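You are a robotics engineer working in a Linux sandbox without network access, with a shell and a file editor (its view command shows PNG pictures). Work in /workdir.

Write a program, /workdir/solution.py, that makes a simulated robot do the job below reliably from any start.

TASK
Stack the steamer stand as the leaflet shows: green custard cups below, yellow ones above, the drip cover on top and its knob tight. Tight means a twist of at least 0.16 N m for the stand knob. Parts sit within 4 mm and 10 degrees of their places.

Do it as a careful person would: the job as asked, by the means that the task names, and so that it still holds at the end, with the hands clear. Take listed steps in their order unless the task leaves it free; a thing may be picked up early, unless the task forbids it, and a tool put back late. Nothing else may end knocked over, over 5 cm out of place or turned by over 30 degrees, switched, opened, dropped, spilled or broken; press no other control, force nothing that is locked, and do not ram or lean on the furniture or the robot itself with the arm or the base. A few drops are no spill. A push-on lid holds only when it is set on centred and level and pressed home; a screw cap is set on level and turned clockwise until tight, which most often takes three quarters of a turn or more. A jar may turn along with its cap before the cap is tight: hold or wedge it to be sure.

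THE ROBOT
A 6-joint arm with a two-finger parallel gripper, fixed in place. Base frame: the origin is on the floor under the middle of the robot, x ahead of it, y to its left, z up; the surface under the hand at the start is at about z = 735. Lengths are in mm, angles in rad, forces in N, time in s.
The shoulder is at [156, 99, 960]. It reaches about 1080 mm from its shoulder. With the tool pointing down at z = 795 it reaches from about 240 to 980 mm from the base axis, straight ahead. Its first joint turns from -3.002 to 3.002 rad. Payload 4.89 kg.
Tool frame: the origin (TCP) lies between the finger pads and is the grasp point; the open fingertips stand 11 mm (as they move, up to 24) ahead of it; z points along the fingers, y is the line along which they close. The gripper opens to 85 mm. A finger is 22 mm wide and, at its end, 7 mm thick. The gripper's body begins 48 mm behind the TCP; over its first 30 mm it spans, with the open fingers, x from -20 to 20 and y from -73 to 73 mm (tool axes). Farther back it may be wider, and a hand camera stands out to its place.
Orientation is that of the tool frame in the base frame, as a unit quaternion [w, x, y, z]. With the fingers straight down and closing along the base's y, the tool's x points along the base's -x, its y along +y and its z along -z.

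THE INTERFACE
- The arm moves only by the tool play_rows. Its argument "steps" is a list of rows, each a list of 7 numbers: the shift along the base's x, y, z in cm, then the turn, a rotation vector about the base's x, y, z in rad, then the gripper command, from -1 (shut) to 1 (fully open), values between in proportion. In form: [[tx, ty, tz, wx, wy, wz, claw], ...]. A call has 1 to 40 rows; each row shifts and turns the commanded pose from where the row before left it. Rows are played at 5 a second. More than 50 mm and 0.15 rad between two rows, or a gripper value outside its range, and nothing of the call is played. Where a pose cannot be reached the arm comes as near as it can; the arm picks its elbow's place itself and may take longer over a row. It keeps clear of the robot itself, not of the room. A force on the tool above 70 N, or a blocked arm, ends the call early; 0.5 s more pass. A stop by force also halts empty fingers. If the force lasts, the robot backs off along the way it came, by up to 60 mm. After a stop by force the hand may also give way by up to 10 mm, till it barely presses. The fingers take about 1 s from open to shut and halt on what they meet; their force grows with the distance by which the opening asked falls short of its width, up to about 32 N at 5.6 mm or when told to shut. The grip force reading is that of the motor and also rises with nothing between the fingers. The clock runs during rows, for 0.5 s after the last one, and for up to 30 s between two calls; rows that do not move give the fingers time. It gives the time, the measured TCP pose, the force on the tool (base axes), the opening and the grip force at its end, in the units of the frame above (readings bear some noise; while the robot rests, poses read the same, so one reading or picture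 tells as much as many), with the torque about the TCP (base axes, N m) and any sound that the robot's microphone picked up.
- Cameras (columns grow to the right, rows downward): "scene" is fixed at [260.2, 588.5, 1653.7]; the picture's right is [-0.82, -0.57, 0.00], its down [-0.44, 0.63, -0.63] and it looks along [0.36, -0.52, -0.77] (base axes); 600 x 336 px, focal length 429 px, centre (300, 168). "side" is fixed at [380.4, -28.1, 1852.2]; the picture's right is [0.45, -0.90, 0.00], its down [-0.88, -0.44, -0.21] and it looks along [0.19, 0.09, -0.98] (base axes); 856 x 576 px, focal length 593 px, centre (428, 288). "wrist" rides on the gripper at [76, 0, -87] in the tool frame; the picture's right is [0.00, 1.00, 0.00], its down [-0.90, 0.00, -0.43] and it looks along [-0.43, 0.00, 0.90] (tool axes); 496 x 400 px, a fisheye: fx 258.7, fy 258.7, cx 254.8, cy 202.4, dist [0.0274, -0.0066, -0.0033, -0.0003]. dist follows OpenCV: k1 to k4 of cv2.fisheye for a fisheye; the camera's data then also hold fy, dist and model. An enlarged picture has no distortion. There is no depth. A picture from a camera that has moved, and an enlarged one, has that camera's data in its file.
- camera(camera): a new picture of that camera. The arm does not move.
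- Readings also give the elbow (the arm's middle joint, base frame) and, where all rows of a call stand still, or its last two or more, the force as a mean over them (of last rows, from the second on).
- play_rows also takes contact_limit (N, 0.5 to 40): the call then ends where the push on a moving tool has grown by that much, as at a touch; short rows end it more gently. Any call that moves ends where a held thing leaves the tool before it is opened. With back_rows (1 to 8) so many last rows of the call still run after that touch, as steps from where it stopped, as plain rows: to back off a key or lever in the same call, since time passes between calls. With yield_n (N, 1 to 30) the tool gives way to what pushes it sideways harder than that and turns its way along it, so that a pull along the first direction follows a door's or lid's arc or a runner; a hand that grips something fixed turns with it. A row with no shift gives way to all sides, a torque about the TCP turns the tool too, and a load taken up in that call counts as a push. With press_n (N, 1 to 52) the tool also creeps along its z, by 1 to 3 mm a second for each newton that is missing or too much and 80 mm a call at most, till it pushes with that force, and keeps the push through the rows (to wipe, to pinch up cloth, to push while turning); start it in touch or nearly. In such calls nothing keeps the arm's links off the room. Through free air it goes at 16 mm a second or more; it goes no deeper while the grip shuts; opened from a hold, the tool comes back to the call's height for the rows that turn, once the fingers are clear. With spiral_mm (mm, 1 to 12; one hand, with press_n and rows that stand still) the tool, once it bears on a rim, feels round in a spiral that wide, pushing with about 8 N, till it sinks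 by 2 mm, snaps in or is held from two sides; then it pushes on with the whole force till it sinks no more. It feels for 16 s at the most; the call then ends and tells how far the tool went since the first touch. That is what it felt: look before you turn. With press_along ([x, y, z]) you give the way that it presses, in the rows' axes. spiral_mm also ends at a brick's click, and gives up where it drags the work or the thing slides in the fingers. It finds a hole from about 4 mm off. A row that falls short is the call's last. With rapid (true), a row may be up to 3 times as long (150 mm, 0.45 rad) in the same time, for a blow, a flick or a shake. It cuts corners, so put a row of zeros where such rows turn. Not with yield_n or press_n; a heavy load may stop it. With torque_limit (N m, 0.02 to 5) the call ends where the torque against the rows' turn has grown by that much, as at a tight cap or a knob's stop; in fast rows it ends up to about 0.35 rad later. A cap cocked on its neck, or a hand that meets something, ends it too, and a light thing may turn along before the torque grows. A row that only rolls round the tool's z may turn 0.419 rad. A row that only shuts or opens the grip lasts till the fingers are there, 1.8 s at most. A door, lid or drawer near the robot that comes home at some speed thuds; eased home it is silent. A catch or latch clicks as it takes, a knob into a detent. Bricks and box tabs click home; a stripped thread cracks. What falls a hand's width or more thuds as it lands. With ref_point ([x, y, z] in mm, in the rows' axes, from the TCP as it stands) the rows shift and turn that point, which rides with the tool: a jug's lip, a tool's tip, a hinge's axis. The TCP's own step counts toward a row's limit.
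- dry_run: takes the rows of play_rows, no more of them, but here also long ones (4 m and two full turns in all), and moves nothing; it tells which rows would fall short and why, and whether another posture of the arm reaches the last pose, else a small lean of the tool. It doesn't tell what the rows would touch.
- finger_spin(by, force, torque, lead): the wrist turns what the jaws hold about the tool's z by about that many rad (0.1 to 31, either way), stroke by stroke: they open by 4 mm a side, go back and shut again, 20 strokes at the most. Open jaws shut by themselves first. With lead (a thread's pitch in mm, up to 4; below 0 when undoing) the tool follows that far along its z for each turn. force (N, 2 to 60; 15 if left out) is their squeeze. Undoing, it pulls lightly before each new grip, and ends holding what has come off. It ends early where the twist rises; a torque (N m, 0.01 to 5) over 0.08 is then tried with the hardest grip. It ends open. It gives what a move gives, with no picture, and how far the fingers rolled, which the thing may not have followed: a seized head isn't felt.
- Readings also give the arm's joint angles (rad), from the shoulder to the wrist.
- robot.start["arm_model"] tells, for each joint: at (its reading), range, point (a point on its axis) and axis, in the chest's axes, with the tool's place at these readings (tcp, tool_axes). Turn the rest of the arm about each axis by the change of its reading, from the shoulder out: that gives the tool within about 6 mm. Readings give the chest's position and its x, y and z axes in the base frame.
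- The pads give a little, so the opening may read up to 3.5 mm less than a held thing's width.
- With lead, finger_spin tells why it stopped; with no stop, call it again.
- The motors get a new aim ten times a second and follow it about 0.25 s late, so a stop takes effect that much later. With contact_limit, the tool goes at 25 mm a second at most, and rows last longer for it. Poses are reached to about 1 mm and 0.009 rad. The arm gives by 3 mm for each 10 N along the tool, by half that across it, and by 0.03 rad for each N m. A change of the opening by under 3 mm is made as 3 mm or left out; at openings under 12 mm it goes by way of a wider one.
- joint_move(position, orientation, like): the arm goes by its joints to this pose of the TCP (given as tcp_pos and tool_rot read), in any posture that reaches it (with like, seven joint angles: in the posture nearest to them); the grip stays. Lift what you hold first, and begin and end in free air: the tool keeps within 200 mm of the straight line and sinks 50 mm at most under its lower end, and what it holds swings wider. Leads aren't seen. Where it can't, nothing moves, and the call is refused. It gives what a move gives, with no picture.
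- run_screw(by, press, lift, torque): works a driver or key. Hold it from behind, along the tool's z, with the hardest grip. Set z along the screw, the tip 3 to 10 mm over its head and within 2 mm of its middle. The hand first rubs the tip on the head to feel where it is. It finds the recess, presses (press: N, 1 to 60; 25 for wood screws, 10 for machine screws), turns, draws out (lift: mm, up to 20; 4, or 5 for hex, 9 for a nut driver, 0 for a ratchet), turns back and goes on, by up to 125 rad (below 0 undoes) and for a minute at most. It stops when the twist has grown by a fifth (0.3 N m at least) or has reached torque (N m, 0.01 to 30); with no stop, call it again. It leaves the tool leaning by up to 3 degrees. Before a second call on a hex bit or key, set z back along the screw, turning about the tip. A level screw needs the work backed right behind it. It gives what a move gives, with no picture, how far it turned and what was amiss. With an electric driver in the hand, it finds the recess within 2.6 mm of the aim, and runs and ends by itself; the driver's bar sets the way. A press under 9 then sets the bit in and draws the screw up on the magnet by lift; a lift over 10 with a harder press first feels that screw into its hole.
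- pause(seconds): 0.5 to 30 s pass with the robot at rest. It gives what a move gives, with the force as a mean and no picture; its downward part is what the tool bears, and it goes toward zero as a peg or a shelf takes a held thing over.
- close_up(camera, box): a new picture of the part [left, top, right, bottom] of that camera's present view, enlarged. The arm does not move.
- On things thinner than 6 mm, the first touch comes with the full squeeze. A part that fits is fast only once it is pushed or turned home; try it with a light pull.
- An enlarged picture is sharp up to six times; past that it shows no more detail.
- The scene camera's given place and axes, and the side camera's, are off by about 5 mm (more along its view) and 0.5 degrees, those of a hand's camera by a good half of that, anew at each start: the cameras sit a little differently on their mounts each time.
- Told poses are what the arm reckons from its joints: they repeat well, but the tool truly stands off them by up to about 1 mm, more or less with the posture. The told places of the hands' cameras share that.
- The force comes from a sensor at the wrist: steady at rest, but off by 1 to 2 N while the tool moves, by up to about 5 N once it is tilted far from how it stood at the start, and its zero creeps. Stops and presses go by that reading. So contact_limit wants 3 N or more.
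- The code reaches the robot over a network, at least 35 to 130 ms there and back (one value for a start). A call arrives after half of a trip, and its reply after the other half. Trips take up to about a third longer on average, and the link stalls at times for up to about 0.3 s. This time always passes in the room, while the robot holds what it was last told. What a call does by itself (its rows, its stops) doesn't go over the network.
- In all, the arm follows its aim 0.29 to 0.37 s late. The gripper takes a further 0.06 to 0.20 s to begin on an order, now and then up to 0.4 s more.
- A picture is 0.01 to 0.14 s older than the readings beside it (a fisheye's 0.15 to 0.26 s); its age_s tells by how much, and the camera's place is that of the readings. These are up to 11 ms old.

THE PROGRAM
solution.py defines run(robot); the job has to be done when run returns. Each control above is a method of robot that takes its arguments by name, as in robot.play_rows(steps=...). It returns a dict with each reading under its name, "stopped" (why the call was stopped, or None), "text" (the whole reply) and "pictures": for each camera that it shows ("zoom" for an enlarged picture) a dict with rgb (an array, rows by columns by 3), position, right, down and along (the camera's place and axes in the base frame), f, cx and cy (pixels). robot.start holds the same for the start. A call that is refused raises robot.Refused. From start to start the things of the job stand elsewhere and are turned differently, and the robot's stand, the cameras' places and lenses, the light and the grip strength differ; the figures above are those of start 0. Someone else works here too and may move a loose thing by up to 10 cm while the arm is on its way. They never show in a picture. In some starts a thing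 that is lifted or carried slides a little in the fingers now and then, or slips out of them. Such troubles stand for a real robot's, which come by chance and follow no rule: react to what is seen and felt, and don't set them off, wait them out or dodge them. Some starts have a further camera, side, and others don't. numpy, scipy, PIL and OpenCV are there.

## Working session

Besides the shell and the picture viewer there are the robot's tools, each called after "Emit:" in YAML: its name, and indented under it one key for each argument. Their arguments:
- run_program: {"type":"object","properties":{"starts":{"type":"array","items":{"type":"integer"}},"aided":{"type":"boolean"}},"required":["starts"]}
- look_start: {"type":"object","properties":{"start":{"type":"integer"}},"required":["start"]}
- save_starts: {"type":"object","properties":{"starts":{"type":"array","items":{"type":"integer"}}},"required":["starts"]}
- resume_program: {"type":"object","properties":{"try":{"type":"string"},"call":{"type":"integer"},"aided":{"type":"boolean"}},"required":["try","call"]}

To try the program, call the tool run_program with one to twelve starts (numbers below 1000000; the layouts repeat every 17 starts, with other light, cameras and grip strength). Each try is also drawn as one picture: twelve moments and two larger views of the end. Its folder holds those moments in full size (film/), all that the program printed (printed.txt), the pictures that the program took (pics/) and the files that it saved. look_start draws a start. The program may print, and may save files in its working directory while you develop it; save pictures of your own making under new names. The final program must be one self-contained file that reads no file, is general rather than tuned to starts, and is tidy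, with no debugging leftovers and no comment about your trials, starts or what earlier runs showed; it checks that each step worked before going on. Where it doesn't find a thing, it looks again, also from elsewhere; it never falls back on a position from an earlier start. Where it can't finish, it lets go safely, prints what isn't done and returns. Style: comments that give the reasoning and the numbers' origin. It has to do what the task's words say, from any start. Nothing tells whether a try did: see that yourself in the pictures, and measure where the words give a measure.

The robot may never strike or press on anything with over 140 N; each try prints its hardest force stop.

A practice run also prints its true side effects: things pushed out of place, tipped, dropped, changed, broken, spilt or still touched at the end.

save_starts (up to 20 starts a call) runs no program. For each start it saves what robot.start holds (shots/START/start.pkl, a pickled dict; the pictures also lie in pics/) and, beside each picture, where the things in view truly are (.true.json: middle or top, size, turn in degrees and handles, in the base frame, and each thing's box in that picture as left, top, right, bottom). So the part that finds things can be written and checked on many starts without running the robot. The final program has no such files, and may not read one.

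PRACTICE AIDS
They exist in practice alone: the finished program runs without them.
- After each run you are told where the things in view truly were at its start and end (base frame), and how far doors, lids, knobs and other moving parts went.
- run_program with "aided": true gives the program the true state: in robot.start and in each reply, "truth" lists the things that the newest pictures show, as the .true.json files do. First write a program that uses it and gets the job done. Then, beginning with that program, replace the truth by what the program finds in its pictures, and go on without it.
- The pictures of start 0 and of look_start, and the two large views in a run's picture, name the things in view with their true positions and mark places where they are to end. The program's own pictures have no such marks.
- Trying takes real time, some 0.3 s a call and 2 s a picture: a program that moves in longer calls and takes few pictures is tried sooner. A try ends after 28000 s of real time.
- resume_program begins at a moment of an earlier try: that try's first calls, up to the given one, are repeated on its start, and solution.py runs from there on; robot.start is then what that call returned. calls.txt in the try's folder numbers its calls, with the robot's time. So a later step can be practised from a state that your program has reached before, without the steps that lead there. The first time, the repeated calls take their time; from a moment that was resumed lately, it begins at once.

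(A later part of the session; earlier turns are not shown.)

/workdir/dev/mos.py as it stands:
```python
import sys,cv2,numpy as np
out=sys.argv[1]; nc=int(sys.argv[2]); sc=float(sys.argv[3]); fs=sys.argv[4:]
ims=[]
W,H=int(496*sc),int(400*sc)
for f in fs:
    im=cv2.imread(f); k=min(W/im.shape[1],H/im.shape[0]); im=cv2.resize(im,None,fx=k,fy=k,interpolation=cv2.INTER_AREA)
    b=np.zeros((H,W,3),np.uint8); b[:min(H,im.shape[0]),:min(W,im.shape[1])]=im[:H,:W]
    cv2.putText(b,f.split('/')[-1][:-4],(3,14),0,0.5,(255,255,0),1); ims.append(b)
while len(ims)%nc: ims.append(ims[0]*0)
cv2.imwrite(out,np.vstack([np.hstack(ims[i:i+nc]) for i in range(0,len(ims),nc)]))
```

Emit:
run_program:
  starts: [100,101,102,103,104,105,106,107,108,109,110,111]

```text
start 100: the program ran to its end; ended at 871 s after 459 calls; force stops 0; side effects: none; picture: runs/019_start100/film.png
truly, at the start (base frame, mm): steamer stand foot middle [636.0, -2.0, 810.0], turned -92.0 degrees; short spacer middle [696.0, -308.0, 745.0], turned 133.0 degrees; cup tier middle [392.0, 104.0, 744.0], turned -121.0 degrees; green custard cup middle [520.0, 374.0, 750.0], turned -150.0 degrees; green custard cup middle [608.0, 125.0, 750.0], turned 63.0 degrees; green custard cup middle [686.0, -401.0, 750.0], turned -46.0 degrees; green custard cup middle [377.0, -278.0, 750.0], turned -133.0 degrees; long spacer middle [596.0, -361.0, 750.0], turned -2.0 degrees; cup tier middle [747.0, 193.0, 744.0], turned 176.0 degrees; yellow custard cup middle [850.0, 360.0, 750.0], turned 36.0 degrees; yellow custard cup middle [767.0, 32.0, 750.0], turned 73.0 degrees; yellow custard cup middle [487.0, -81.0, 750.0], turned 118.0 degrees; yellow custard cup middle [848.0, -408.0,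 750.0], turned 47.0 degrees; short spacer middle [921.0, -230.0, 745.0], turned 32.0 degrees; drip cover middle [687.0, -181.0, 750.0], turned -97.0 degrees; stand knob middle [534.0, -328.0, 749.0], turned -141.0 degrees
truly, at the end (base frame, mm): steamer stand foot middle [582.0, 15.0, 810.0], turned -94.0 degrees; short spacer middle [582.0, 15.0, 759.0], turned 160.0 degrees; cup tier middle [582.0, 14.0, 778.0], turned -94.0 degrees; green custard cup middle [620.0, 47.0, 773.0], turned 31.0 degrees; green custard cup middle [615.0, -23.0, 773.0], turned -74.0 degrees; green custard cup middle [544.0, -20.0, 773.0], turned 26.0 degrees; green custard cup middle [549.0, 53.0, 773.0], turned -132.0 degrees; long spacer middle [583.0, 15.0, 802.0], turned 36.0 degrees; cup tier middle [582.0, 15.0, 826.0], turned 175.0 degrees; yellow custard cup middle [619.0, 47.0, 821.0], turned -130.0 degrees; yellow custard cup middle [549.0, 54.0, 821.0], turned 19.0 degrees; yellow custard cup middle [614.0, -23.0, 821.0], turned -129.0 degrees; yellow custard cup middle [543.0, -18.0, 821.0], turned 111.0 degrees; short spacer middle [582.0, 15.0, 845.0], turned -12.0 degrees; drip cover middle [582.0, 15.0, 859.0], turned -79.0 degrees; stand knob middle [582.0, 15.0, 889.0], turned 5.0 degrees
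Beginning the step anew, as a move fell short (stopped in row 6: the held thing left the tool; the commanded pose is now the measured one).
Beginning the step anew, as a move fell short (stopped in row 7: the held thing left the tool; the commanded pose is now the measured one).
Beginning the step anew, as a move fell short (stopped in row 16: the held thing left the tool; the commanded pose is now the measured one).
The stand is stacked and its knob is tight.

start 101: the program ran to its end; ended at 829 s after 432 calls; force stops 0; side effects: none; picture: runs/019_start101/film.png
truly, at the start (base frame, mm): steamer stand foot middle [229.0, 554.0, 810.0], turned -42.0 degrees; short spacer middle [595.0, 608.0, 745.0], turned -29.0 degrees; cup tier middle [289.0, 333.0, 744.0], turned 32.0 degrees; green custard cup middle [387.0, 895.0, 750.0], turned 43.0 degrees; green custard cup middle [67.0, 739.0, 750.0], turned -101.0 degrees; green custard cup middle [411.0, 227.0, 750.0], turned -77.0 degrees; green custard cup middle [480.0, 307.0, 750.0], turned -122.0 degrees; long spacer middle [541.0, 616.0, 750.0], turned 34.0 degrees; cup tier middle [378.0, 660.0, 744.0], turned -37.0 degrees; yellow custard cup middle [243.0, 806.0, 750.0], turned 79.0 degrees; yellow custard cup middle [157.0, 705.0, 750.0], turned 138.0 degrees; yellow custard cup middle [609.0, 211.0, 750.0], turned 105.0 degrees; yellow custard cup middle [403.0, 487.0, 750.0], turned -127.0 degrees; short spacer middle [719.0, 323.0, 745.0], turned -54.0 degrees; drip cover middle [646.0, 480.0, 750.0], turned -45.0 degrees; stand knob middle [489.0, 61.0, 749.0], turned -150.0 degrees
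truly, at the end (base frame, mm): steamer stand foot middle [230.0, 554.0, 810.0], turned -42.0 degrees; short spacer middle [229.0, 554.0, 759.0], turned 6.0 degrees; cup tier middle [230.0, 554.0, 826.0], turned 47.0 degrees; green custard cup middle [233.0, 504.0, 773.0], turned 63.0 degrees; green custard cup middle [228.0, 604.0, 773.0], turned 81.0 degrees; green custard cup middle [180.0, 551.0, 773.0], turned -98.0 degrees; green custard cup middle [280.0, 556.0, 773.0], turned 29.0 degrees; long spacer middle [230.0, 555.0, 802.0], turned 63.0 degrees; cup tier middle [229.0, 554.0, 778.0], turned -42.0 degrees; yellow custard cup middle [231.0, 503.0, 821.0], turned 99.0 degrees; yellow custard cup middle [228.0, 603.0, 821.0], turned -32.0 degrees; yellow custard cup middle [180.0, 552.0, 821.0], turned 87.0 degrees; yellow custard cup middle [280.0, 555.0, 821.0], turned 1.0 degrees; short spacer middle [230.0, 554.0, 845.0], turned -8.0 degrees; drip cover middle [230.0, 554.0, 859.0], turned -13.0 degrees; stand knob middle [230.0, 554.0, 889.0], turned 18.0 degrees
Beginning the step anew, as the yellow cup isn't between the fingers.
The stand is stacked and its knob is tight.

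start 102: the program ran to its end; ended at 2209 s after 935 calls; force stops 0; side effects: none; picture: runs/019_start102/film.png
truly, at the start (base frame, mm): steamer stand foot middle [419.0, 6.0, 810.0], turned 3.0 degrees; short spacer middle [574.0, 12.0, 745.0], turned 64.0 degrees; cup tier middle [550.0, 185.0, 744.0], turned -90.0 degrees; green custard cup middle [751.0, 429.0, 750.0], turned 85.0 degrees; green custard cup middle [375.0, 127.0, 750.0], turned 171.0 degrees; green custard cup middle [322.0, -200.0, 750.0], turned 66.0 degrees; green custard cup middle [414.0, -261.0, 750.0], turned 9.0 degrees; long spacer middle [656.0, -46.0, 750.0], turned -2.0 degrees; cup tier middle [752.0, 164.0, 744.0], turned -19.0 degrees; yellow custard cup middle [681.0, 325.0, 750.0], turned -10.0 degrees; yellow custard cup middle [575.0, 328.0, 750.0], turned -179.0 degrees; yellow custard cup middle [668.0, -218.0, 750.0], turned -106.0 degrees; yellow custard cup middle [615.0, -317.0, 750.0], turned 46.0 degrees; short spacer middle [650.0, -145.0, 745.0], turned -53.0 degrees; drip cover middle [771.0, -51.0, 750.0], turned -173.0 degrees; stand knob middle [770.0, -303.0, 749.0], turned 90.0 degrees
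truly, at the end (base frame, mm): steamer stand foot middle [419.0, 6.0, 810.0], turned 3.0 degrees; short spacer middle [744.0, -313.0, 746.0], turned -91.0 degrees; cup tier middle [419.0, 5.0, 778.0], turned -87.0 degrees; green custard cup middle [385.0, -32.0, 773.0], turned 93.0 degrees; green custard cup middle [456.0, -28.0, 773.0], turned -17.0 degrees; green custard cup middle [383.0, 39.0, 773.0], turned 75.0 degrees; green custard cup middle [451.0, 42.0, 773.0], turned -81.0 degrees; long spacer middle [419.0, 6.0, 802.0], turned 9.0 degrees; cup tier middle [419.0, 6.0, 826.0], turned 3.0 degrees; yellow custard cup middle [385.0, -32.0, 821.0], turned 11.0 degrees; yellow custard cup middle [453.0, 42.0, 821.0], turned 19.0 degrees; yellow custard cup middle [456.0, -28.0, 821.0], turned 52.0 degrees; yellow custard cup middle [382.0, 39.0, 821.0], turned 35.0 degrees; short spacer middle [420.0, 6.0, 759.0], turned -47.0 degrees; drip cover middle [771.0, -51.0, 750.0], turned -173.0 degrees; stand knob middle [770.0, -303.0, 749.0], turned 90.0 degrees
Beginning the step anew, as a move fell short (stopped in row 20: the held thing left the tool; the commanded pose is now the measured one).
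Beginning the step anew, as the green cup isn't as it was seen.
Beginning the step anew, as a move fell short (stopped in row 7: the held thing left the tool; the commanded pose is now the measured one).
Beginning the step anew, as no short spacer is in sight.
Beginning the step anew, as no short spacer is in sight.
Beginning the step anew, as no short spacer is in sight.
Beginning the step anew, as no short spacer is in sight.
Beginning the step anew, as no short spacer is in sight.
Beginning the step anew, as no short spacer is in sight.
Beginning the step anew, as no short spacer is in sight.
Beginning the step anew, as no short spacer is in sight.
Gave up, as no short spacer is in sight. Not done: setting the short spacer, setting the drip cover, setting the knob, tightening the knob.

start 103: the program ran to its end; ended at 927 s after 479 calls; force stops 0; side effects: none; picture: runs/019_start103/film.png
truly, at the start (base frame, mm): steamer stand foot middle [673.0, 519.0, 810.0], turned 38.0 degrees; short spacer middle [630.0, 395.0, 745.0], turned -115.0 degrees; cup tier middle [341.0, 391.0, 744.0], turned -176.0 degrees; green custard cup middle [227.0, 652.0, 750.0], turned 24.0 degrees; green custard cup middle [361.0, 853.0, 750.0], turned 45.0 degrees; green custard cup middle [946.0, 215.0, 750.0], turned -119.0 degrees; green custard cup middle [688.0, 275.0, 750.0], turned -137.0 degrees; long spacer middle [688.0, 681.0, 750.0], turned -88.0 degrees; cup tier middle [481.0, 651.0, 744.0], turned -31.0 degrees; yellow custard cup middle [238.0, 548.0, 750.0], turned 142.0 degrees; yellow custard cup middle [450.0, 880.0, 750.0], turned -61.0 degrees; yellow custard cup middle [916.0, 305.0, 750.0], turned -163.0 degrees; yellow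 custard cup middle [718.0, 146.0, 750.0], turned 68.0 degrees; short spacer middle [833.0, 250.0, 745.0], turned 141.0 degrees; drip cover middle [826.0, 412.0, 750.0], turned -44.0 degrees; stand knob middle [461.0, 215.0, 749.0], turned 14.0 degrees
truly, at the end (base frame, mm): steamer stand foot middle [672.0, 519.0, 810.0], turned 37.0 degrees; short spacer middle [673.0, 519.0, 759.0], turned -93.0 degrees; cup tier middle [672.0, 519.0, 826.0], turned -143.0 degrees; green custard cup middle [679.0, 569.0, 773.0], turned -148.0 degrees; green custard cup middle [666.0, 469.0, 773.0], turned 55.0 degrees; green custard cup middle [623.0, 526.0, 773.0], turned -143.0 degrees; green custard cup middle [722.0, 513.0, 773.0], turned 13.0 degrees; long spacer middle [672.0, 519.0, 802.0], turned -93.0 degrees; cup tier middle [672.0, 519.0, 778.0], turned -53.0 degrees; yellow custard cup middle [680.0, 569.0, 821.0], turned -26.0 degrees; yellow custard cup middle [666.0, 470.0, 821.0], turned -50.0 degrees; yellow custard cup middle [722.0, 513.0, 821.0], turned -14.0 degrees; yellow custard cup middle [622.0, 526.0, 821.0], turned 47.0 degrees; short spacer middle [673.0, 520.0, 845.0], turned 160.0 degrees; drip cover middle [672.0, 520.0, 859.0], turned -35.0 degrees; stand knob middle [672.0, 519.0, 889.0], turned 152.0 degrees
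The stand is stacked and its knob is tight.

start 104: the program ran to its end; ended at 784 s after 401 calls; force stops 0; side effects: none; picture: runs/019_start104/film.png
truly, at the start (base frame, mm): steamer stand foot middle [481.0, 2.0, 810.0], turned 104.0 degrees; short spacer middle [617.0, -404.0, 745.0], turned -36.0 degrees; cup tier middle [441.0, 193.0, 744.0], turned 93.0 degrees; green custard cup middle [516.0, 398.0, 750.0], turned -30.0 degrees; green custard cup middle [778.0, 456.0, 750.0], turned -100.0 degrees; green custard cup middle [399.0, -152.0, 750.0], turned 76.0 degrees; green custard cup middle [588.0, -291.0, 750.0], turned -6.0 degrees; long spacer middle [823.0, 19.0, 750.0], turned -33.0 degrees; cup tier middle [726.0, 165.0, 744.0], turned -98.0 degrees; yellow custard cup middle [631.0, 424.0, 750.0], turned -144.0 degrees; yellow custard cup middle [433.0, 328.0, 750.0], turned 157.0 degrees; yellow custard cup middle [814.0, -271.0, 750.0], turned -23.0 degrees; yellow custard cup middle [709.0, -275.0, 750.0], turned 96.0 degrees; short spacer middle [669.0, 40.0, 745.0], turned 148.0 degrees; drip cover middle [758.0, -109.0, 750.0], turned -86.0 degrees; stand knob middle [513.0, -214.0, 749.0], turned -91.0 degrees
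truly, at the end (base frame, mm): steamer stand foot middle [481.0, 3.0, 810.0], turned 104.0 degrees; short spacer middle [481.0, 2.0, 845.0], turned -1.0 degrees; cup tier middle [481.0, 2.0, 778.0], turned 104.0 degrees; green custard cup middle [506.0, 46.0, 773.0], turned 171.0 degrees; green custard cup middle [456.0, -41.0, 773.0], turned -75.0 degrees; green custard cup middle [524.0, -23.0, 773.0], turned -105.0 degrees; green custard cup middle [438.0, 28.0, 773.0], turned -5.0 degrees; long spacer middle [481.0, 2.0, 802.0], turned -37.0 degrees; cup tier middle [481.0, 2.0, 826.0], turned -76.0 degrees; yellow custard cup middle [507.0, 45.0, 821.0], turned 54.0 degrees; yellow custard cup middle [524.0, -23.0, 821.0], turned -100.0 degrees; yellow custard cup middle [456.0, -41.0, 821.0], turned 54.0 degrees; yellow custard cup middle [438.0, 28.0, 821.0], turned 87.0 degrees; short spacer middle [482.0, 3.0, 759.0], turned 154.0 degrees; drip cover middle [481.0, 2.0, 859.0], turned -77.0 degrees; stand knob middle [481.0, 3.0, 889.0], turned 19.0 degrees
The stand is stacked and its knob is tight.

start 105: the program ran to its end; ended at 909 s after 480 calls; force stops 0; side effects: none; picture: runs/019_start105/film.png
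truly, at the start (base frame, mm): steamer stand foot middle [549.0, 402.0, 810.0], turned -46.0 degrees; short spacer middle [626.0, 157.0, 745.0], turned 169.0 degrees; cup tier middle [272.0, 369.0, 744.0], turned 46.0 degrees; green custard cup middle [227.0, 641.0, 750.0], turned -110.0 degrees; green custard cup middle [367.0, 500.0, 750.0], turned 166.0 degrees; green custard cup middle [557.0, 239.0, 750.0], turned 111.0 degrees; green custard cup middle [872.0, 72.0, 750.0], turned 149.0 degrees; long spacer middle [468.0, 267.0, 750.0], turned 179.0 degrees; cup tier middle [515.0, 622.0, 744.0], turned -45.0 degrees; yellow custard cup middle [84.0, 438.0, 750.0], turned -134.0 degrees; yellow custard cup middle [301.0, 737.0, 750.0], turned -114.0 degrees; yellow custard cup middle [428.0, 206.0, 750.0], turned -11.0 degrees; yellow custard cup middle [532.0, 119.0, 750.0], turned -62.0 degrees; short spacer middle [894.0, 259.0, 745.0], turned -8.0 degrees; drip cover middle [759.0, 342.0, 750.0], turned -58.0 degrees; stand knob middle [742.0, 55.0, 749.0], turned -41.0 degrees
truly, at the end (base frame, mm): steamer stand foot middle [615.0, 438.0, 810.0], turned -57.0 degrees; short spacer middle [616.0, 438.0, 759.0], turned -161.0 degrees; cup tier middle [615.0, 438.0, 826.0], turned 32.0 degrees; green custard cup middle [626.0, 487.0, 773.0], turned 71.0 degrees; green custard cup middle [566.0, 449.0, 773.0], turned 104.0 degrees; green custard cup middle [665.0, 427.0, 773.0], turned -105.0 degrees; green custard cup middle [605.0, 389.0, 773.0], turned -140.0 degrees; long spacer middle [615.0, 437.0, 802.0], turned -173.0 degrees; cup tier middle [615.0, 438.0, 778.0], turned -57.0 degrees; yellow custard cup middle [604.0, 388.0, 821.0],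 turned -138.0 degrees; yellow custard cup middle [626.0, 487.0, 821.0], turned -66.0 degrees; yellow custard cup middle [664.0, 426.0, 821.0], turned 135.0 degrees; yellow custard cup middle [566.0, 449.0, 821.0], turned -85.0 degrees; short spacer middle [615.0, 438.0, 845.0], turned 9.0 degrees; drip cover middle [615.0, 438.0, 859.0], turned -50.0 degrees; stand knob middle [615.0, 438.0, 889.0], turned 43.0 degrees
Beginning the step anew, as a move fell short (stopped in row 7: the held thing left the tool; the commanded pose is now the measured one).
Beginning the step anew, as a move fell short (stopped in row 4: the held thing left the tool; the commanded pose is now the measured one).
The stand is stacked and its knob is tight.

start 106: the program ran to its end; ended at 843 s after 438 calls; force stops 0; side effects: none; picture: runs/019_start106/film.png
truly, at the start (base frame, mm): steamer stand foot middle [571.0, 655.0, 810.0], turned -50.0 degrees; short spacer middle [369.0, 519.0, 745.0], turned 18.0 degrees; cup tier middle [270.0, 606.0, 744.0], turned -46.0 degrees; green custard cup middle [300.0, 835.0, 750.0], turned -42.0 degrees; green custard cup middle [322.0, 462.0, 750.0], turned 67.0 degrees; green custard cup middle [669.0, 201.0, 750.0], turned 142.0 degrees; green custard cup middle [470.0, 222.0, 750.0], turned -129.0 degrees; long spacer middle [490.0, 286.0, 750.0], turned 140.0 degrees; cup tier middle [400.0, 750.0, 744.0], turned -44.0 degrees; yellow custard cup middle [223.0, 796.0, 750.0], turned -108.0 degrees; yellow custard cup middle [348.0, 962.0, 750.0], turned 34.0 degrees; yellow custard cup middle [464.0, 482.0, 750.0], turned -16.0 degrees; yellow custard cup middle [877.0, 465.0, 750.0], turned 106.0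 degrees; short spacer middle [509.0, 348.0, 745.0], turned 112.0 degrees; drip cover middle [696.0, 518.0, 750.0], turned 126.0 degrees; stand knob middle [448.0, 401.0, 749.0], turned 19.0 degrees
truly, at the end (base frame, mm): steamer stand foot middle [571.0, 656.0, 810.0], turned -50.0 degrees; short spacer middle [571.0, 656.0, 759.0], turned 33.0 degrees; cup tier middle [571.0, 655.0, 826.0], turned -50.0 degrees; green custard cup middle [567.0, 605.0, 773.0], turned -34.0 degrees; green custard cup middle [576.0, 706.0, 773.0], turned -87.0 degrees; green custard cup middle [520.0, 661.0, 773.0], turned 119.0 degrees; green custard cup middle [621.0, 651.0, 773.0], turned 22.0 degrees; long spacer middle [571.0, 656.0, 802.0], turned 156.0 degrees; cup tier middle [571.0, 656.0, 778.0], turned -50.0 degrees; yellow custard cup middle [520.0, 660.0, 821.0], turned 166.0 degrees; yellow custard cup middle [566.0, 606.0, 821.0], turned 41.0 degrees; yellow custard cup middle [577.0, 706.0, 821.0], turned -161.0 degrees; yellow custard cup middle [621.0, 651.0, 821.0], turned -112.0 degrees; short spacer middle [572.0, 656.0, 845.0], turned 127.0 degrees; drip cover middle [571.0, 656.0, 859.0], turned 136.0 degrees; stand knob middle [571.0, 656.0, 889.0], turned 124.0 degrees
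Beginning the step anew, as the short spacer isn't as it was seen.
The stand is stacked and its knob is tight.

start 107: the program ran to its end; ended at 908 s after 462 calls; force stops 0; side effects: none; picture: runs/019_start107/film.png
truly, at the start (base frame, mm): steamer stand foot middle [558.0, 554.0, 810.0], turned -46.0 degrees; short spacer middle [485.0, 412.0, 745.0], turned -77.0 degrees; cup tier middle [374.0, 618.0, 744.0], turned -47.0 degrees; green custard cup middle [352.0, 960.0, 750.0], turned -159.0 degrees; green custard cup middle [179.0, 472.0, 750.0], turned 119.0 degrees; green custard cup middle [603.0, 158.0, 750.0], turned 140.0 degrees; green custard cup middle [521.0, 354.0, 750.0], turned -135.0 degrees; long spacer middle [423.0, 476.0, 750.0], turned 131.0 degrees; cup tier middle [501.0, 763.0, 744.0], turned -47.0 degrees; yellow custard cup middle [211.0, 760.0, 750.0], turned 130.0 degrees; yellow custard cup middle [342.0, 823.0, 750.0], turned 65.0 degrees; yellow custard cup middle [692.0, 285.0, 750.0], turned -5.0 degrees; yellow custard cup middle [764.0, 210.0, 750.0], turned 20.0 degrees; short spacer middle [644.0, 444.0, 745.0], turned 22.0 degrees; drip cover middle [762.0, 495.0, 750.0], turned -43.0 degrees; stand knob middle [587.0, 391.0, 749.0], turned -169.0 degrees
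truly, at the end (base frame, mm): steamer stand foot middle [558.0, 555.0, 810.0], turned -46.0 degrees; short spacer middle [558.0, 554.0, 845.0], turned -73.0 degrees; cup tier middle [558.0, 554.0, 778.0], turned -47.0 degrees; green custard cup middle [558.0, 504.0, 773.0], turned -149.0 degrees; green custard cup middle [560.0, 605.0, 773.0], turned -46.0 degrees; green custard cup middle [508.0, 556.0, 773.0], turned 124.0 degrees; green custard cup middle [608.0, 554.0, 773.0], turned 10.0 degrees; long spacer middle [558.0, 555.0, 802.0], turned 120.0 degrees; cup tier middle [558.0, 554.0, 826.0], turned -47.0 degrees; yellow custard cup middle [557.0, 504.0, 821.0], turned 137.0 degrees; yellow custard cup middle [560.0, 605.0, 821.0], turned -101.0 degrees; yellow custard cup middle [609.0, 552.0, 821.0], turned 148.0 degrees; yellow custard cup middle [508.0, 556.0, 821.0], turned 0.0 degrees; short spacer middle [558.0, 555.0, 759.0], turned 33.0 degrees; drip cover middle [559.0, 554.0, 859.0], turned -33.0 degrees; stand knob middle [558.0, 555.0, 889.0], turned -86.0 degrees
The stand is stacked and its knob is tight.

start 108: the program ran to its end; ended at 800 s after 412 calls; force stops 0; side effects: none; picture: runs/019_start108/film.png
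truly, at the start (base frame, mm): steamer stand foot middle [630.0, -100.0, 810.0], turned -90.0 degrees; short spacer middle [391.0, -226.0, 745.0], turned 65.0 degrees; cup tier middle [534.0, 80.0, 744.0], turned -93.0 degrees; green custard cup middle [479.0, 237.0, 750.0], turned 21.0 degrees; green custard cup middle [770.0, -101.0, 750.0], turned 147.0 degrees; green custard cup middle [719.0, -519.0, 750.0], turned -113.0 degrees; green custard cup middle [736.0, -434.0, 750.0], turned -122.0 degrees; long spacer middle [645.0, -425.0, 750.0], turned 29.0 degrees; cup tier middle [736.0, 104.0, 744.0], turned -74.0 degrees; yellow custard cup middle [410.0, -95.0, 750.0], turned 17.0 degrees; yellow custard cup middle [515.0, -130.0, 750.0], turned 75.0 degrees; yellow custard cup middle [644.0, -507.0, 750.0], turned -172.0 degrees; yellow custard cup middle [477.0, -249.0, 750.0], turned -46.0 degrees; short spacer middle [547.0, -481.0, 745.0], turned -20.0 degrees; drip cover middle [677.0, -276.0, 750.0], turned -91.0 degrees; stand knob middle [398.0, -332.0, 749.0], turned 14.0 degrees
truly, at the end (base frame, mm): steamer stand foot middle [629.0, -101.0, 810.0], turned -90.0 degrees; short spacer middle [629.0, -101.0, 759.0], turned 93.0 degrees; cup tier middle [628.0, -101.0, 778.0], turned -90.0 degrees; green custard cup middle [665.0, -137.0, 773.0], turned -72.0 degrees; green custard cup middle [593.0, -137.0, 773.0], turned -34.0 degrees; green custard cup middle [593.0, -65.0, 773.0], turned -136.0 degrees; long spacer middle [629.0, -101.0, 802.0], turned 56.0 degrees; cup tier middle [629.0, -101.0, 826.0], turned -89.0 degrees; yellow custard cup middle [665.0, -66.0, 821.0], turned -91.0 degrees; yellow custard cup middle [665.0,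 -136.0, 821.0], turned -160.0 degrees; yellow custard cup middle [594.0, -137.0, 821.0], turned -89.0 degrees; yellow custard cup middle [594.0, -66.0, 821.0], turned -55.0 degrees; short spacer middle [629.0, -101.0, 845.0], turned 3.0 degrees; drip cover middle [628.0, -101.0, 859.0], turned -77.0 degrees; stand knob middle [629.0, -101.0, 889.0], turned 118.0 degrees
Beginning the step anew, as a move fell short (stopped in row 10: the held thing left the tool; the commanded pose is now the measured one).
The stand is stacked and its knob is tight.

start 109: the program ran to its end; ended at 776 s after 402 calls; force stops 0; side effects: none; picture: runs/019_start109/film.png
truly, at the start (base frame, mm): steamer stand foot middle [401.0, 334.0, 810.0], turned -48.0 degrees; short spacer middle [460.0, 457.0, 745.0], turned -8.0 degrees; cup tier middle [176.0, 425.0, 744.0], turned 96.0 degrees; green custard cup middle [320.0, 532.0, 750.0], turned 18.0 degrees; green custard cup middle [82.0, 730.0, 750.0], turned 174.0 degrees; green custard cup middle [541.0, 477.0, 750.0], turned 155.0 degrees; green custard cup middle [704.0, 153.0, 750.0], turned 16.0 degrees; long spacer middle [510.0, 166.0, 750.0], turned -16.0 degrees; cup tier middle [461.0, 669.0, 744.0], turned -39.0 degrees; yellow custard cup middle [252.0, 663.0, 750.0], turned 174.0 degrees; yellow custard cup middle [304.0, 821.0, 750.0], turned 76.0 degrees; yellow custard cup middle [761.0, 228.0, 750.0], turned -129.0 degrees; yellow custard cup middle [814.0, 446.0, 750.0], turned 159.0 degrees; short spacer middle [371.0, 496.0, 745.0], turned 23.0 degrees; drip cover middle [668.0, 363.0, 750.0], turned 70.0 degrees; stand knob middle [440.0, 143.0, 749.0], turned 69.0 degrees
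truly, at the end (base frame, mm): steamer stand foot middle [401.0, 334.0, 810.0], turned -48.0 degrees; short spacer middle [402.0, 334.0, 759.0], turned 6.0 degrees; cup tier middle [401.0, 333.0, 778.0], turned 41.0 degrees; green custard cup middle [351.0, 337.0, 773.0], turned -78.0 degrees; green custard cup middle [399.0, 283.0, 773.0], turned 169.0 degrees; green custard cup middle [450.0, 330.0, 773.0], turned -72.0 degrees; green custard cup middle [404.0, 383.0, 773.0], turned -90.0 degrees; long spacer middle [402.0, 334.0, 802.0], turned 11.0 degrees; cup tier middle [402.0, 334.0, 826.0], turned -49.0 degrees; yellow custard cup middle [452.0, 330.0, 821.0], turned -84.0 degrees; yellow custard cup middle [398.0, 284.0, 821.0], turned 87.0 degrees; yellow custard cup middle [352.0, 337.0, 821.0], turned -156.0 degrees; yellow custard cup middle [406.0, 383.0, 821.0], turned 32.0 degrees; short spacer middle [402.0, 334.0, 845.0], turned 9.0 degrees; drip cover middle [402.0, 333.0, 859.0], turned 85.0 degrees; stand knob middle [401.0, 334.0, 889.0], turned -149.0 degrees
The stand is stacked and its knob is tight.

start 110: the program ran to its end; ended at 784 s after 416 calls; force stops 0; side effects: none; picture: runs/019_start110/film.png
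truly, at the start (base frame, mm): steamer stand foot middle [465.0, 525.0, 810.0], turned -45.0 degrees; short spacer middle [551.0, 337.0, 745.0], turned 92.0 degrees; cup tier middle [260.0, 395.0, 744.0], turned 19.0 degrees; green custard cup middle [319.0, 870.0, 750.0], turned -174.0 degrees; green custard cup middle [148.0, 567.0, 750.0], turned -41.0 degrees; green custard cup middle [649.0, 101.0, 750.0], turned 80.0 degrees; green custard cup middle [623.0, 255.0, 750.0], turned -76.0 degrees; long spacer middle [401.0, 145.0, 750.0], turned -25.0 degrees; cup tier middle [407.0, 717.0, 744.0], turned 134.0 degrees; yellow custard cup middle [231.0, 663.0, 750.0], turned -145.0 degrees; yellow custard cup middle [99.0, 664.0, 750.0], turned -58.0 degrees; yellow custard cup middle [380.0, 261.0, 750.0], turned -83.0 degrees; yellow custard cup middle [708.0, 169.0, 750.0], turned -93.0 degrees; short spacer middle [611.0, 564.0, 745.0], turned -6.0 degrees; drip cover middle [646.0, 417.0, 750.0], turned -46.0 degrees; stand knob middle [837.0, 253.0, 749.0], turned 83.0 degrees
truly, at the end (base frame, mm): steamer stand foot middle [465.0, 525.0, 810.0], turned -45.0 degrees; short spacer middle [466.0, 526.0, 845.0], turned 110.0 degrees; cup tier middle [465.0, 525.0, 826.0], turned 45.0 degrees; green custard cup middle [465.0, 575.0, 773.0], turned 20.0 degrees; green custard cup middle [415.0, 526.0, 773.0], turned -119.0 degrees; green custard cup middle [465.0, 475.0, 773.0], turned 162.0 degrees; green custard cup middle [515.0, 526.0, 773.0], turned 83.0 degrees; long spacer middle [466.0, 526.0, 802.0], turned 8.0 degrees; cup tier middle [465.0, 525.0, 778.0], turned 135.0 degrees; yellow custard cup middle [515.0, 525.0, 821.0], turned -42.0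 degrees; yellow custard cup middle [466.0, 575.0, 821.0], turned 126.0 degrees; yellow custard cup middle [416.0, 526.0, 821.0], turned -116.0 degrees; yellow custard cup middle [465.0, 475.0, 821.0], turned -18.0 degrees; short spacer middle [466.0, 526.0, 759.0], turned 6.0 degrees; drip cover middle [465.0, 524.0, 859.0], turned -30.0 degrees; stand knob middle [465.0, 525.0, 889.0], turned -128.0 degrees
The stand is stacked and its knob is tight.

start 111: the program ran to its end; ended at 1309 s after 682 calls; force stops 0; side effects: none; picture: runs/019_start111/film.png
truly, at the start (base frame, mm): steamer stand foot middle [556.0, 570.0, 810.0], turned -48.0 degrees; short spacer middle [615.0, 359.0, 745.0], turned -10.0 degrees; cup tier middle [313.0, 618.0, 744.0], turned -45.0 degrees; green custard cup middle [338.0, 793.0, 750.0], turned -96.0 degrees; green custard cup middle [269.0, 406.0, 750.0], turned -179.0 degrees; green custard cup middle [578.0, 293.0, 750.0], turned -5.0 degrees; green custard cup middle [728.0, 279.0, 750.0], turned 119.0 degrees; long spacer middle [721.0, 174.0, 750.0], turned 30.0 degrees; cup tier middle [463.0, 725.0, 744.0], turned -45.0 degrees; yellow custard cup middle [237.0, 774.0, 750.0], turned -43.0 degrees; yellow custard cup middle [389.0, 885.0, 750.0], turned -179.0 degrees; yellow custard cup middle [413.0, 480.0, 750.0], turned 54.0 degrees; yellow custard cup middle [645.0, 207.0, 750.0], turned 173.0 degrees; short spacer middle [387.0, 396.0, 745.0], turned 158.0 degrees; drip cover middle [718.0, 475.0, 750.0], turned -48.0 degrees; stand knob middle [466.0, 335.0, 749.0], turned -173.0 degrees
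truly, at the end (base frame, mm): steamer stand foot middle [556.0, 570.0, 810.0], turned -48.0 degrees; short spacer middle [557.0, 571.0, 759.0], turned -3.0 degrees; cup tier middle [556.0, 570.0, 778.0], turned -48.0 degrees; green custard cup middle [559.0, 619.0, 773.0], turned 97.0 degrees; green custard cup middle [553.0, 519.0, 773.0], turned -148.0 degrees; green custard cup middle [606.0, 568.0, 773.0], turned 145.0 degrees; green custard cup middle [506.0, 573.0, 773.0], turned 95.0 degrees; long spacer middle [555.0, 570.0, 802.0], turned 63.0 degrees; cup tier middle [556.0, 570.0, 826.0], turned -48.0 degrees; yellow custard cup middle [553.0, 520.0, 821.0], turned -34.0 degrees; yellow custard cup middle [558.0, 621.0, 821.0], turned 17.0 degrees; yellow custard cup middle [605.0, 567.0, 821.0], turned 180.0 degrees; yellow custard cup middle [506.0, 574.0, 821.0], turned 151.0 degrees; short spacer middle [556.0, 570.0, 845.0], turned 159.0 degrees; drip cover middle [556.0, 571.0, 859.0], turned -37.0 degrees; stand knob middle [556.0, 570.0, 889.0], turned -44.0 degrees
Beginning the step anew, as the cup tier isn't as it was seen.
Beginning the step anew, as the stand isn't where it was.
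Beginning the step anew, as the stand isn't where it was.
Beginning the step anew, as the stand isn't where it was.
Beginning the step anew, as the stand isn't where it was.
Beginning the step anew, as the stand isn't where it was.
Beginning the step anew, as the stand isn't where it was.
Beginning the step anew, as the stand isn't where it was.
Beginning the step anew, as the stand isn't where it was.
Beginning the step anew, as the stand isn't where it was.
Beginning the step anew, as the stand isn't where it was.
The stand is stacked and its knob is tight.
```

```bash
cd /workdir; for s in 100 105; do echo == $s; grep -n -E "fit_deck foot|^== STEP [01] |^> (find_stand|calibrate|touch_table|map_table)|^!!|fit_post" runs/019_start$s/log.txt | sed -E 's/TROUBLE in //; s/ yaw -?0.0 tilt.*//' | cut -c1-130 | head -16; done; echo == 111; grep -n -E "^!!|^== STEP" runs/019_start111/log.txt | awk '{print $1,$2,$3,$4,$5}' | tr '\n' ';' | cut -c1-1500
```

```text
== 100
1:> map_table
38:> touch_table
45:> calibrate
69:> find_stand
78:    fit fit_deck foot q=1.00 n=113 [581.8, 15.0, 734.4]
80:    = fit_post ('q=0.81', [0.2, 0.2, 0.1], 'yaw -4.9', '')
81:== STEP 0 call 36 real 167
116:    fit fit_deck foot q=1.00 n=113 [582.0, 15.0, 734.7]
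128:    fit fit_deck foot q=1.00 n=114 [582.1, 15.0, 734.3]
131:== STEP 1 call 56 real 210
165:    fit fit_deck foot q=1.00 n=83 [580.6, 14.3, 735.4]
310:!! pick_up a move fell short (stopped in row 6: the held thing left the tool; the commanded pose is now the measured one)
551:!! pick_up a move fell short (stopped in row 7: the held thing left the tool; the commanded pose is now the measured one)
837:!! travel a move fell short (stopped in row 16: the held thing left the tool; the commanded pose is now the measured one)
== 105
1:> map_table
38:> touch_table
45:> calibrate
69:> find_stand
78:    fit fit_deck foot q=1.00 n=114 [615.6, 438.3, 735.3]
80:    = fit_post ('q=0.71', [0.2, 0.1, 0.1], 'yaw 33.1', '')
81:== STEP 0 call 36 real 176
116:    fit fit_deck foot q=1.00 n=113 [615.5, 438.5, 735.2]
128:    fit fit_deck foot q=1.00 n=114 [615.9, 438.3, 734.9]
131:== STEP 1 call 56 real 217
165:    fit fit_deck foot q=1.00 n=85 [615.5, 439.1, 735.1]
616:!! pick_up a move fell short (stopped in row 7: the held thing left the tool; the commanded pose is now the measured one)
747:!! pick_up a move fell short (stopped in row 4: the held thing left the tool; the commanded pose is now the measured one)
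== 111
81:== STEP 0 call 36;131:== STEP 1 call 56;149:!! TROUBLE in measure the;160:== STEP 1 call 65;208:== STEP 2 call 85;260:== STEP 3 call 106;313:== STEP 4 call 128;365:== STEP 5 call 149;417:== STEP 6 call 170;467:== STEP 7 call 191;503:!! TROUBLE in lose_stand the;532:== STEP 7 call 217;568:!! TROUBLE in lose_stand the;597:== STEP 7 call 243;633:!! TROUBLE in lose_stand the;662:== STEP 7 call 269;710:== STEP 8 call 289;762:== STEP 9 call 310;814:== STEP 10 call 331;900:== STEP 11 call 368;952:== STEP 12 call 389;1002:== STEP 13 call 409;1038:!! TROUBLE in lose_stand the;1067:== STEP 13 call 435;1103:!! TROUBLE in lose_stand the;1132:== STEP 13 call 461;1168:!! TROUBLE in lose_stand the;1197:== STEP 13 call 487;1233:!! TROUBLE in lose_stand the;1262:== STEP 13 call 513;1298:!! TROUBLE in lose_stand the;1327:== STEP 13 call 539;1363:!! TROUBLE in lose_stand the;1392:== STEP 13 call 565;1428:!! TROUBLE in lose_stand the;1457:== STEP 13 call 591;1505:== STEP 14 call 611;
```

```bash
cd /workdir && grep -E "fit sits green" runs/019_start108/log.txt | cut -c1-100; python3 dev/mos.py v/m.png 2 1.3 $(ls runs/019_start108/film/*.png | tail -1) $(ls runs/019_start102/film/*.png | tail -1); grep -n -E "^!!" runs/019_start102/log.txt | head -4 | cut -c1-120
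```

```text
    fit sits green cup q=0.67 n=80 [665.1, -135.0, 754.6] yaw -0.5 tilt 3.3 d_tool [-0.5, -2.0, 0.5]
    fit sits green cup q=0.62 n=75 [594.9, -64.5, 757.1] yaw -0.0 tilt 0.2 d_tool [-0.5, -0.5, 0.5] 
    fit sits green cup q=0.62 n=75 [665.0, -65.6, 756.7] yaw 0.2 tilt 0.7 d_tool [-1.0, 0.2, 0.0] [-
    fit sits green cup q=0.62 n=75 [595.4, -135.5, 756.6] yaw 0.3 tilt 0.2 d_tool [-0.6, -0.5, 0.7] 
113:!! TROUBLE in travel a move fell short (stopped in row 20: the held thing left the tool; the commanded pose is now t
401:!! TROUBLE in measure the green cup isn't as it was seen
438:!! TROUBLE in pick_up a move fell short (stopped in row 7: the held thing left the tool; the commanded pose is now t
977:!! TROUBLE in find no short spacer is in sight
```

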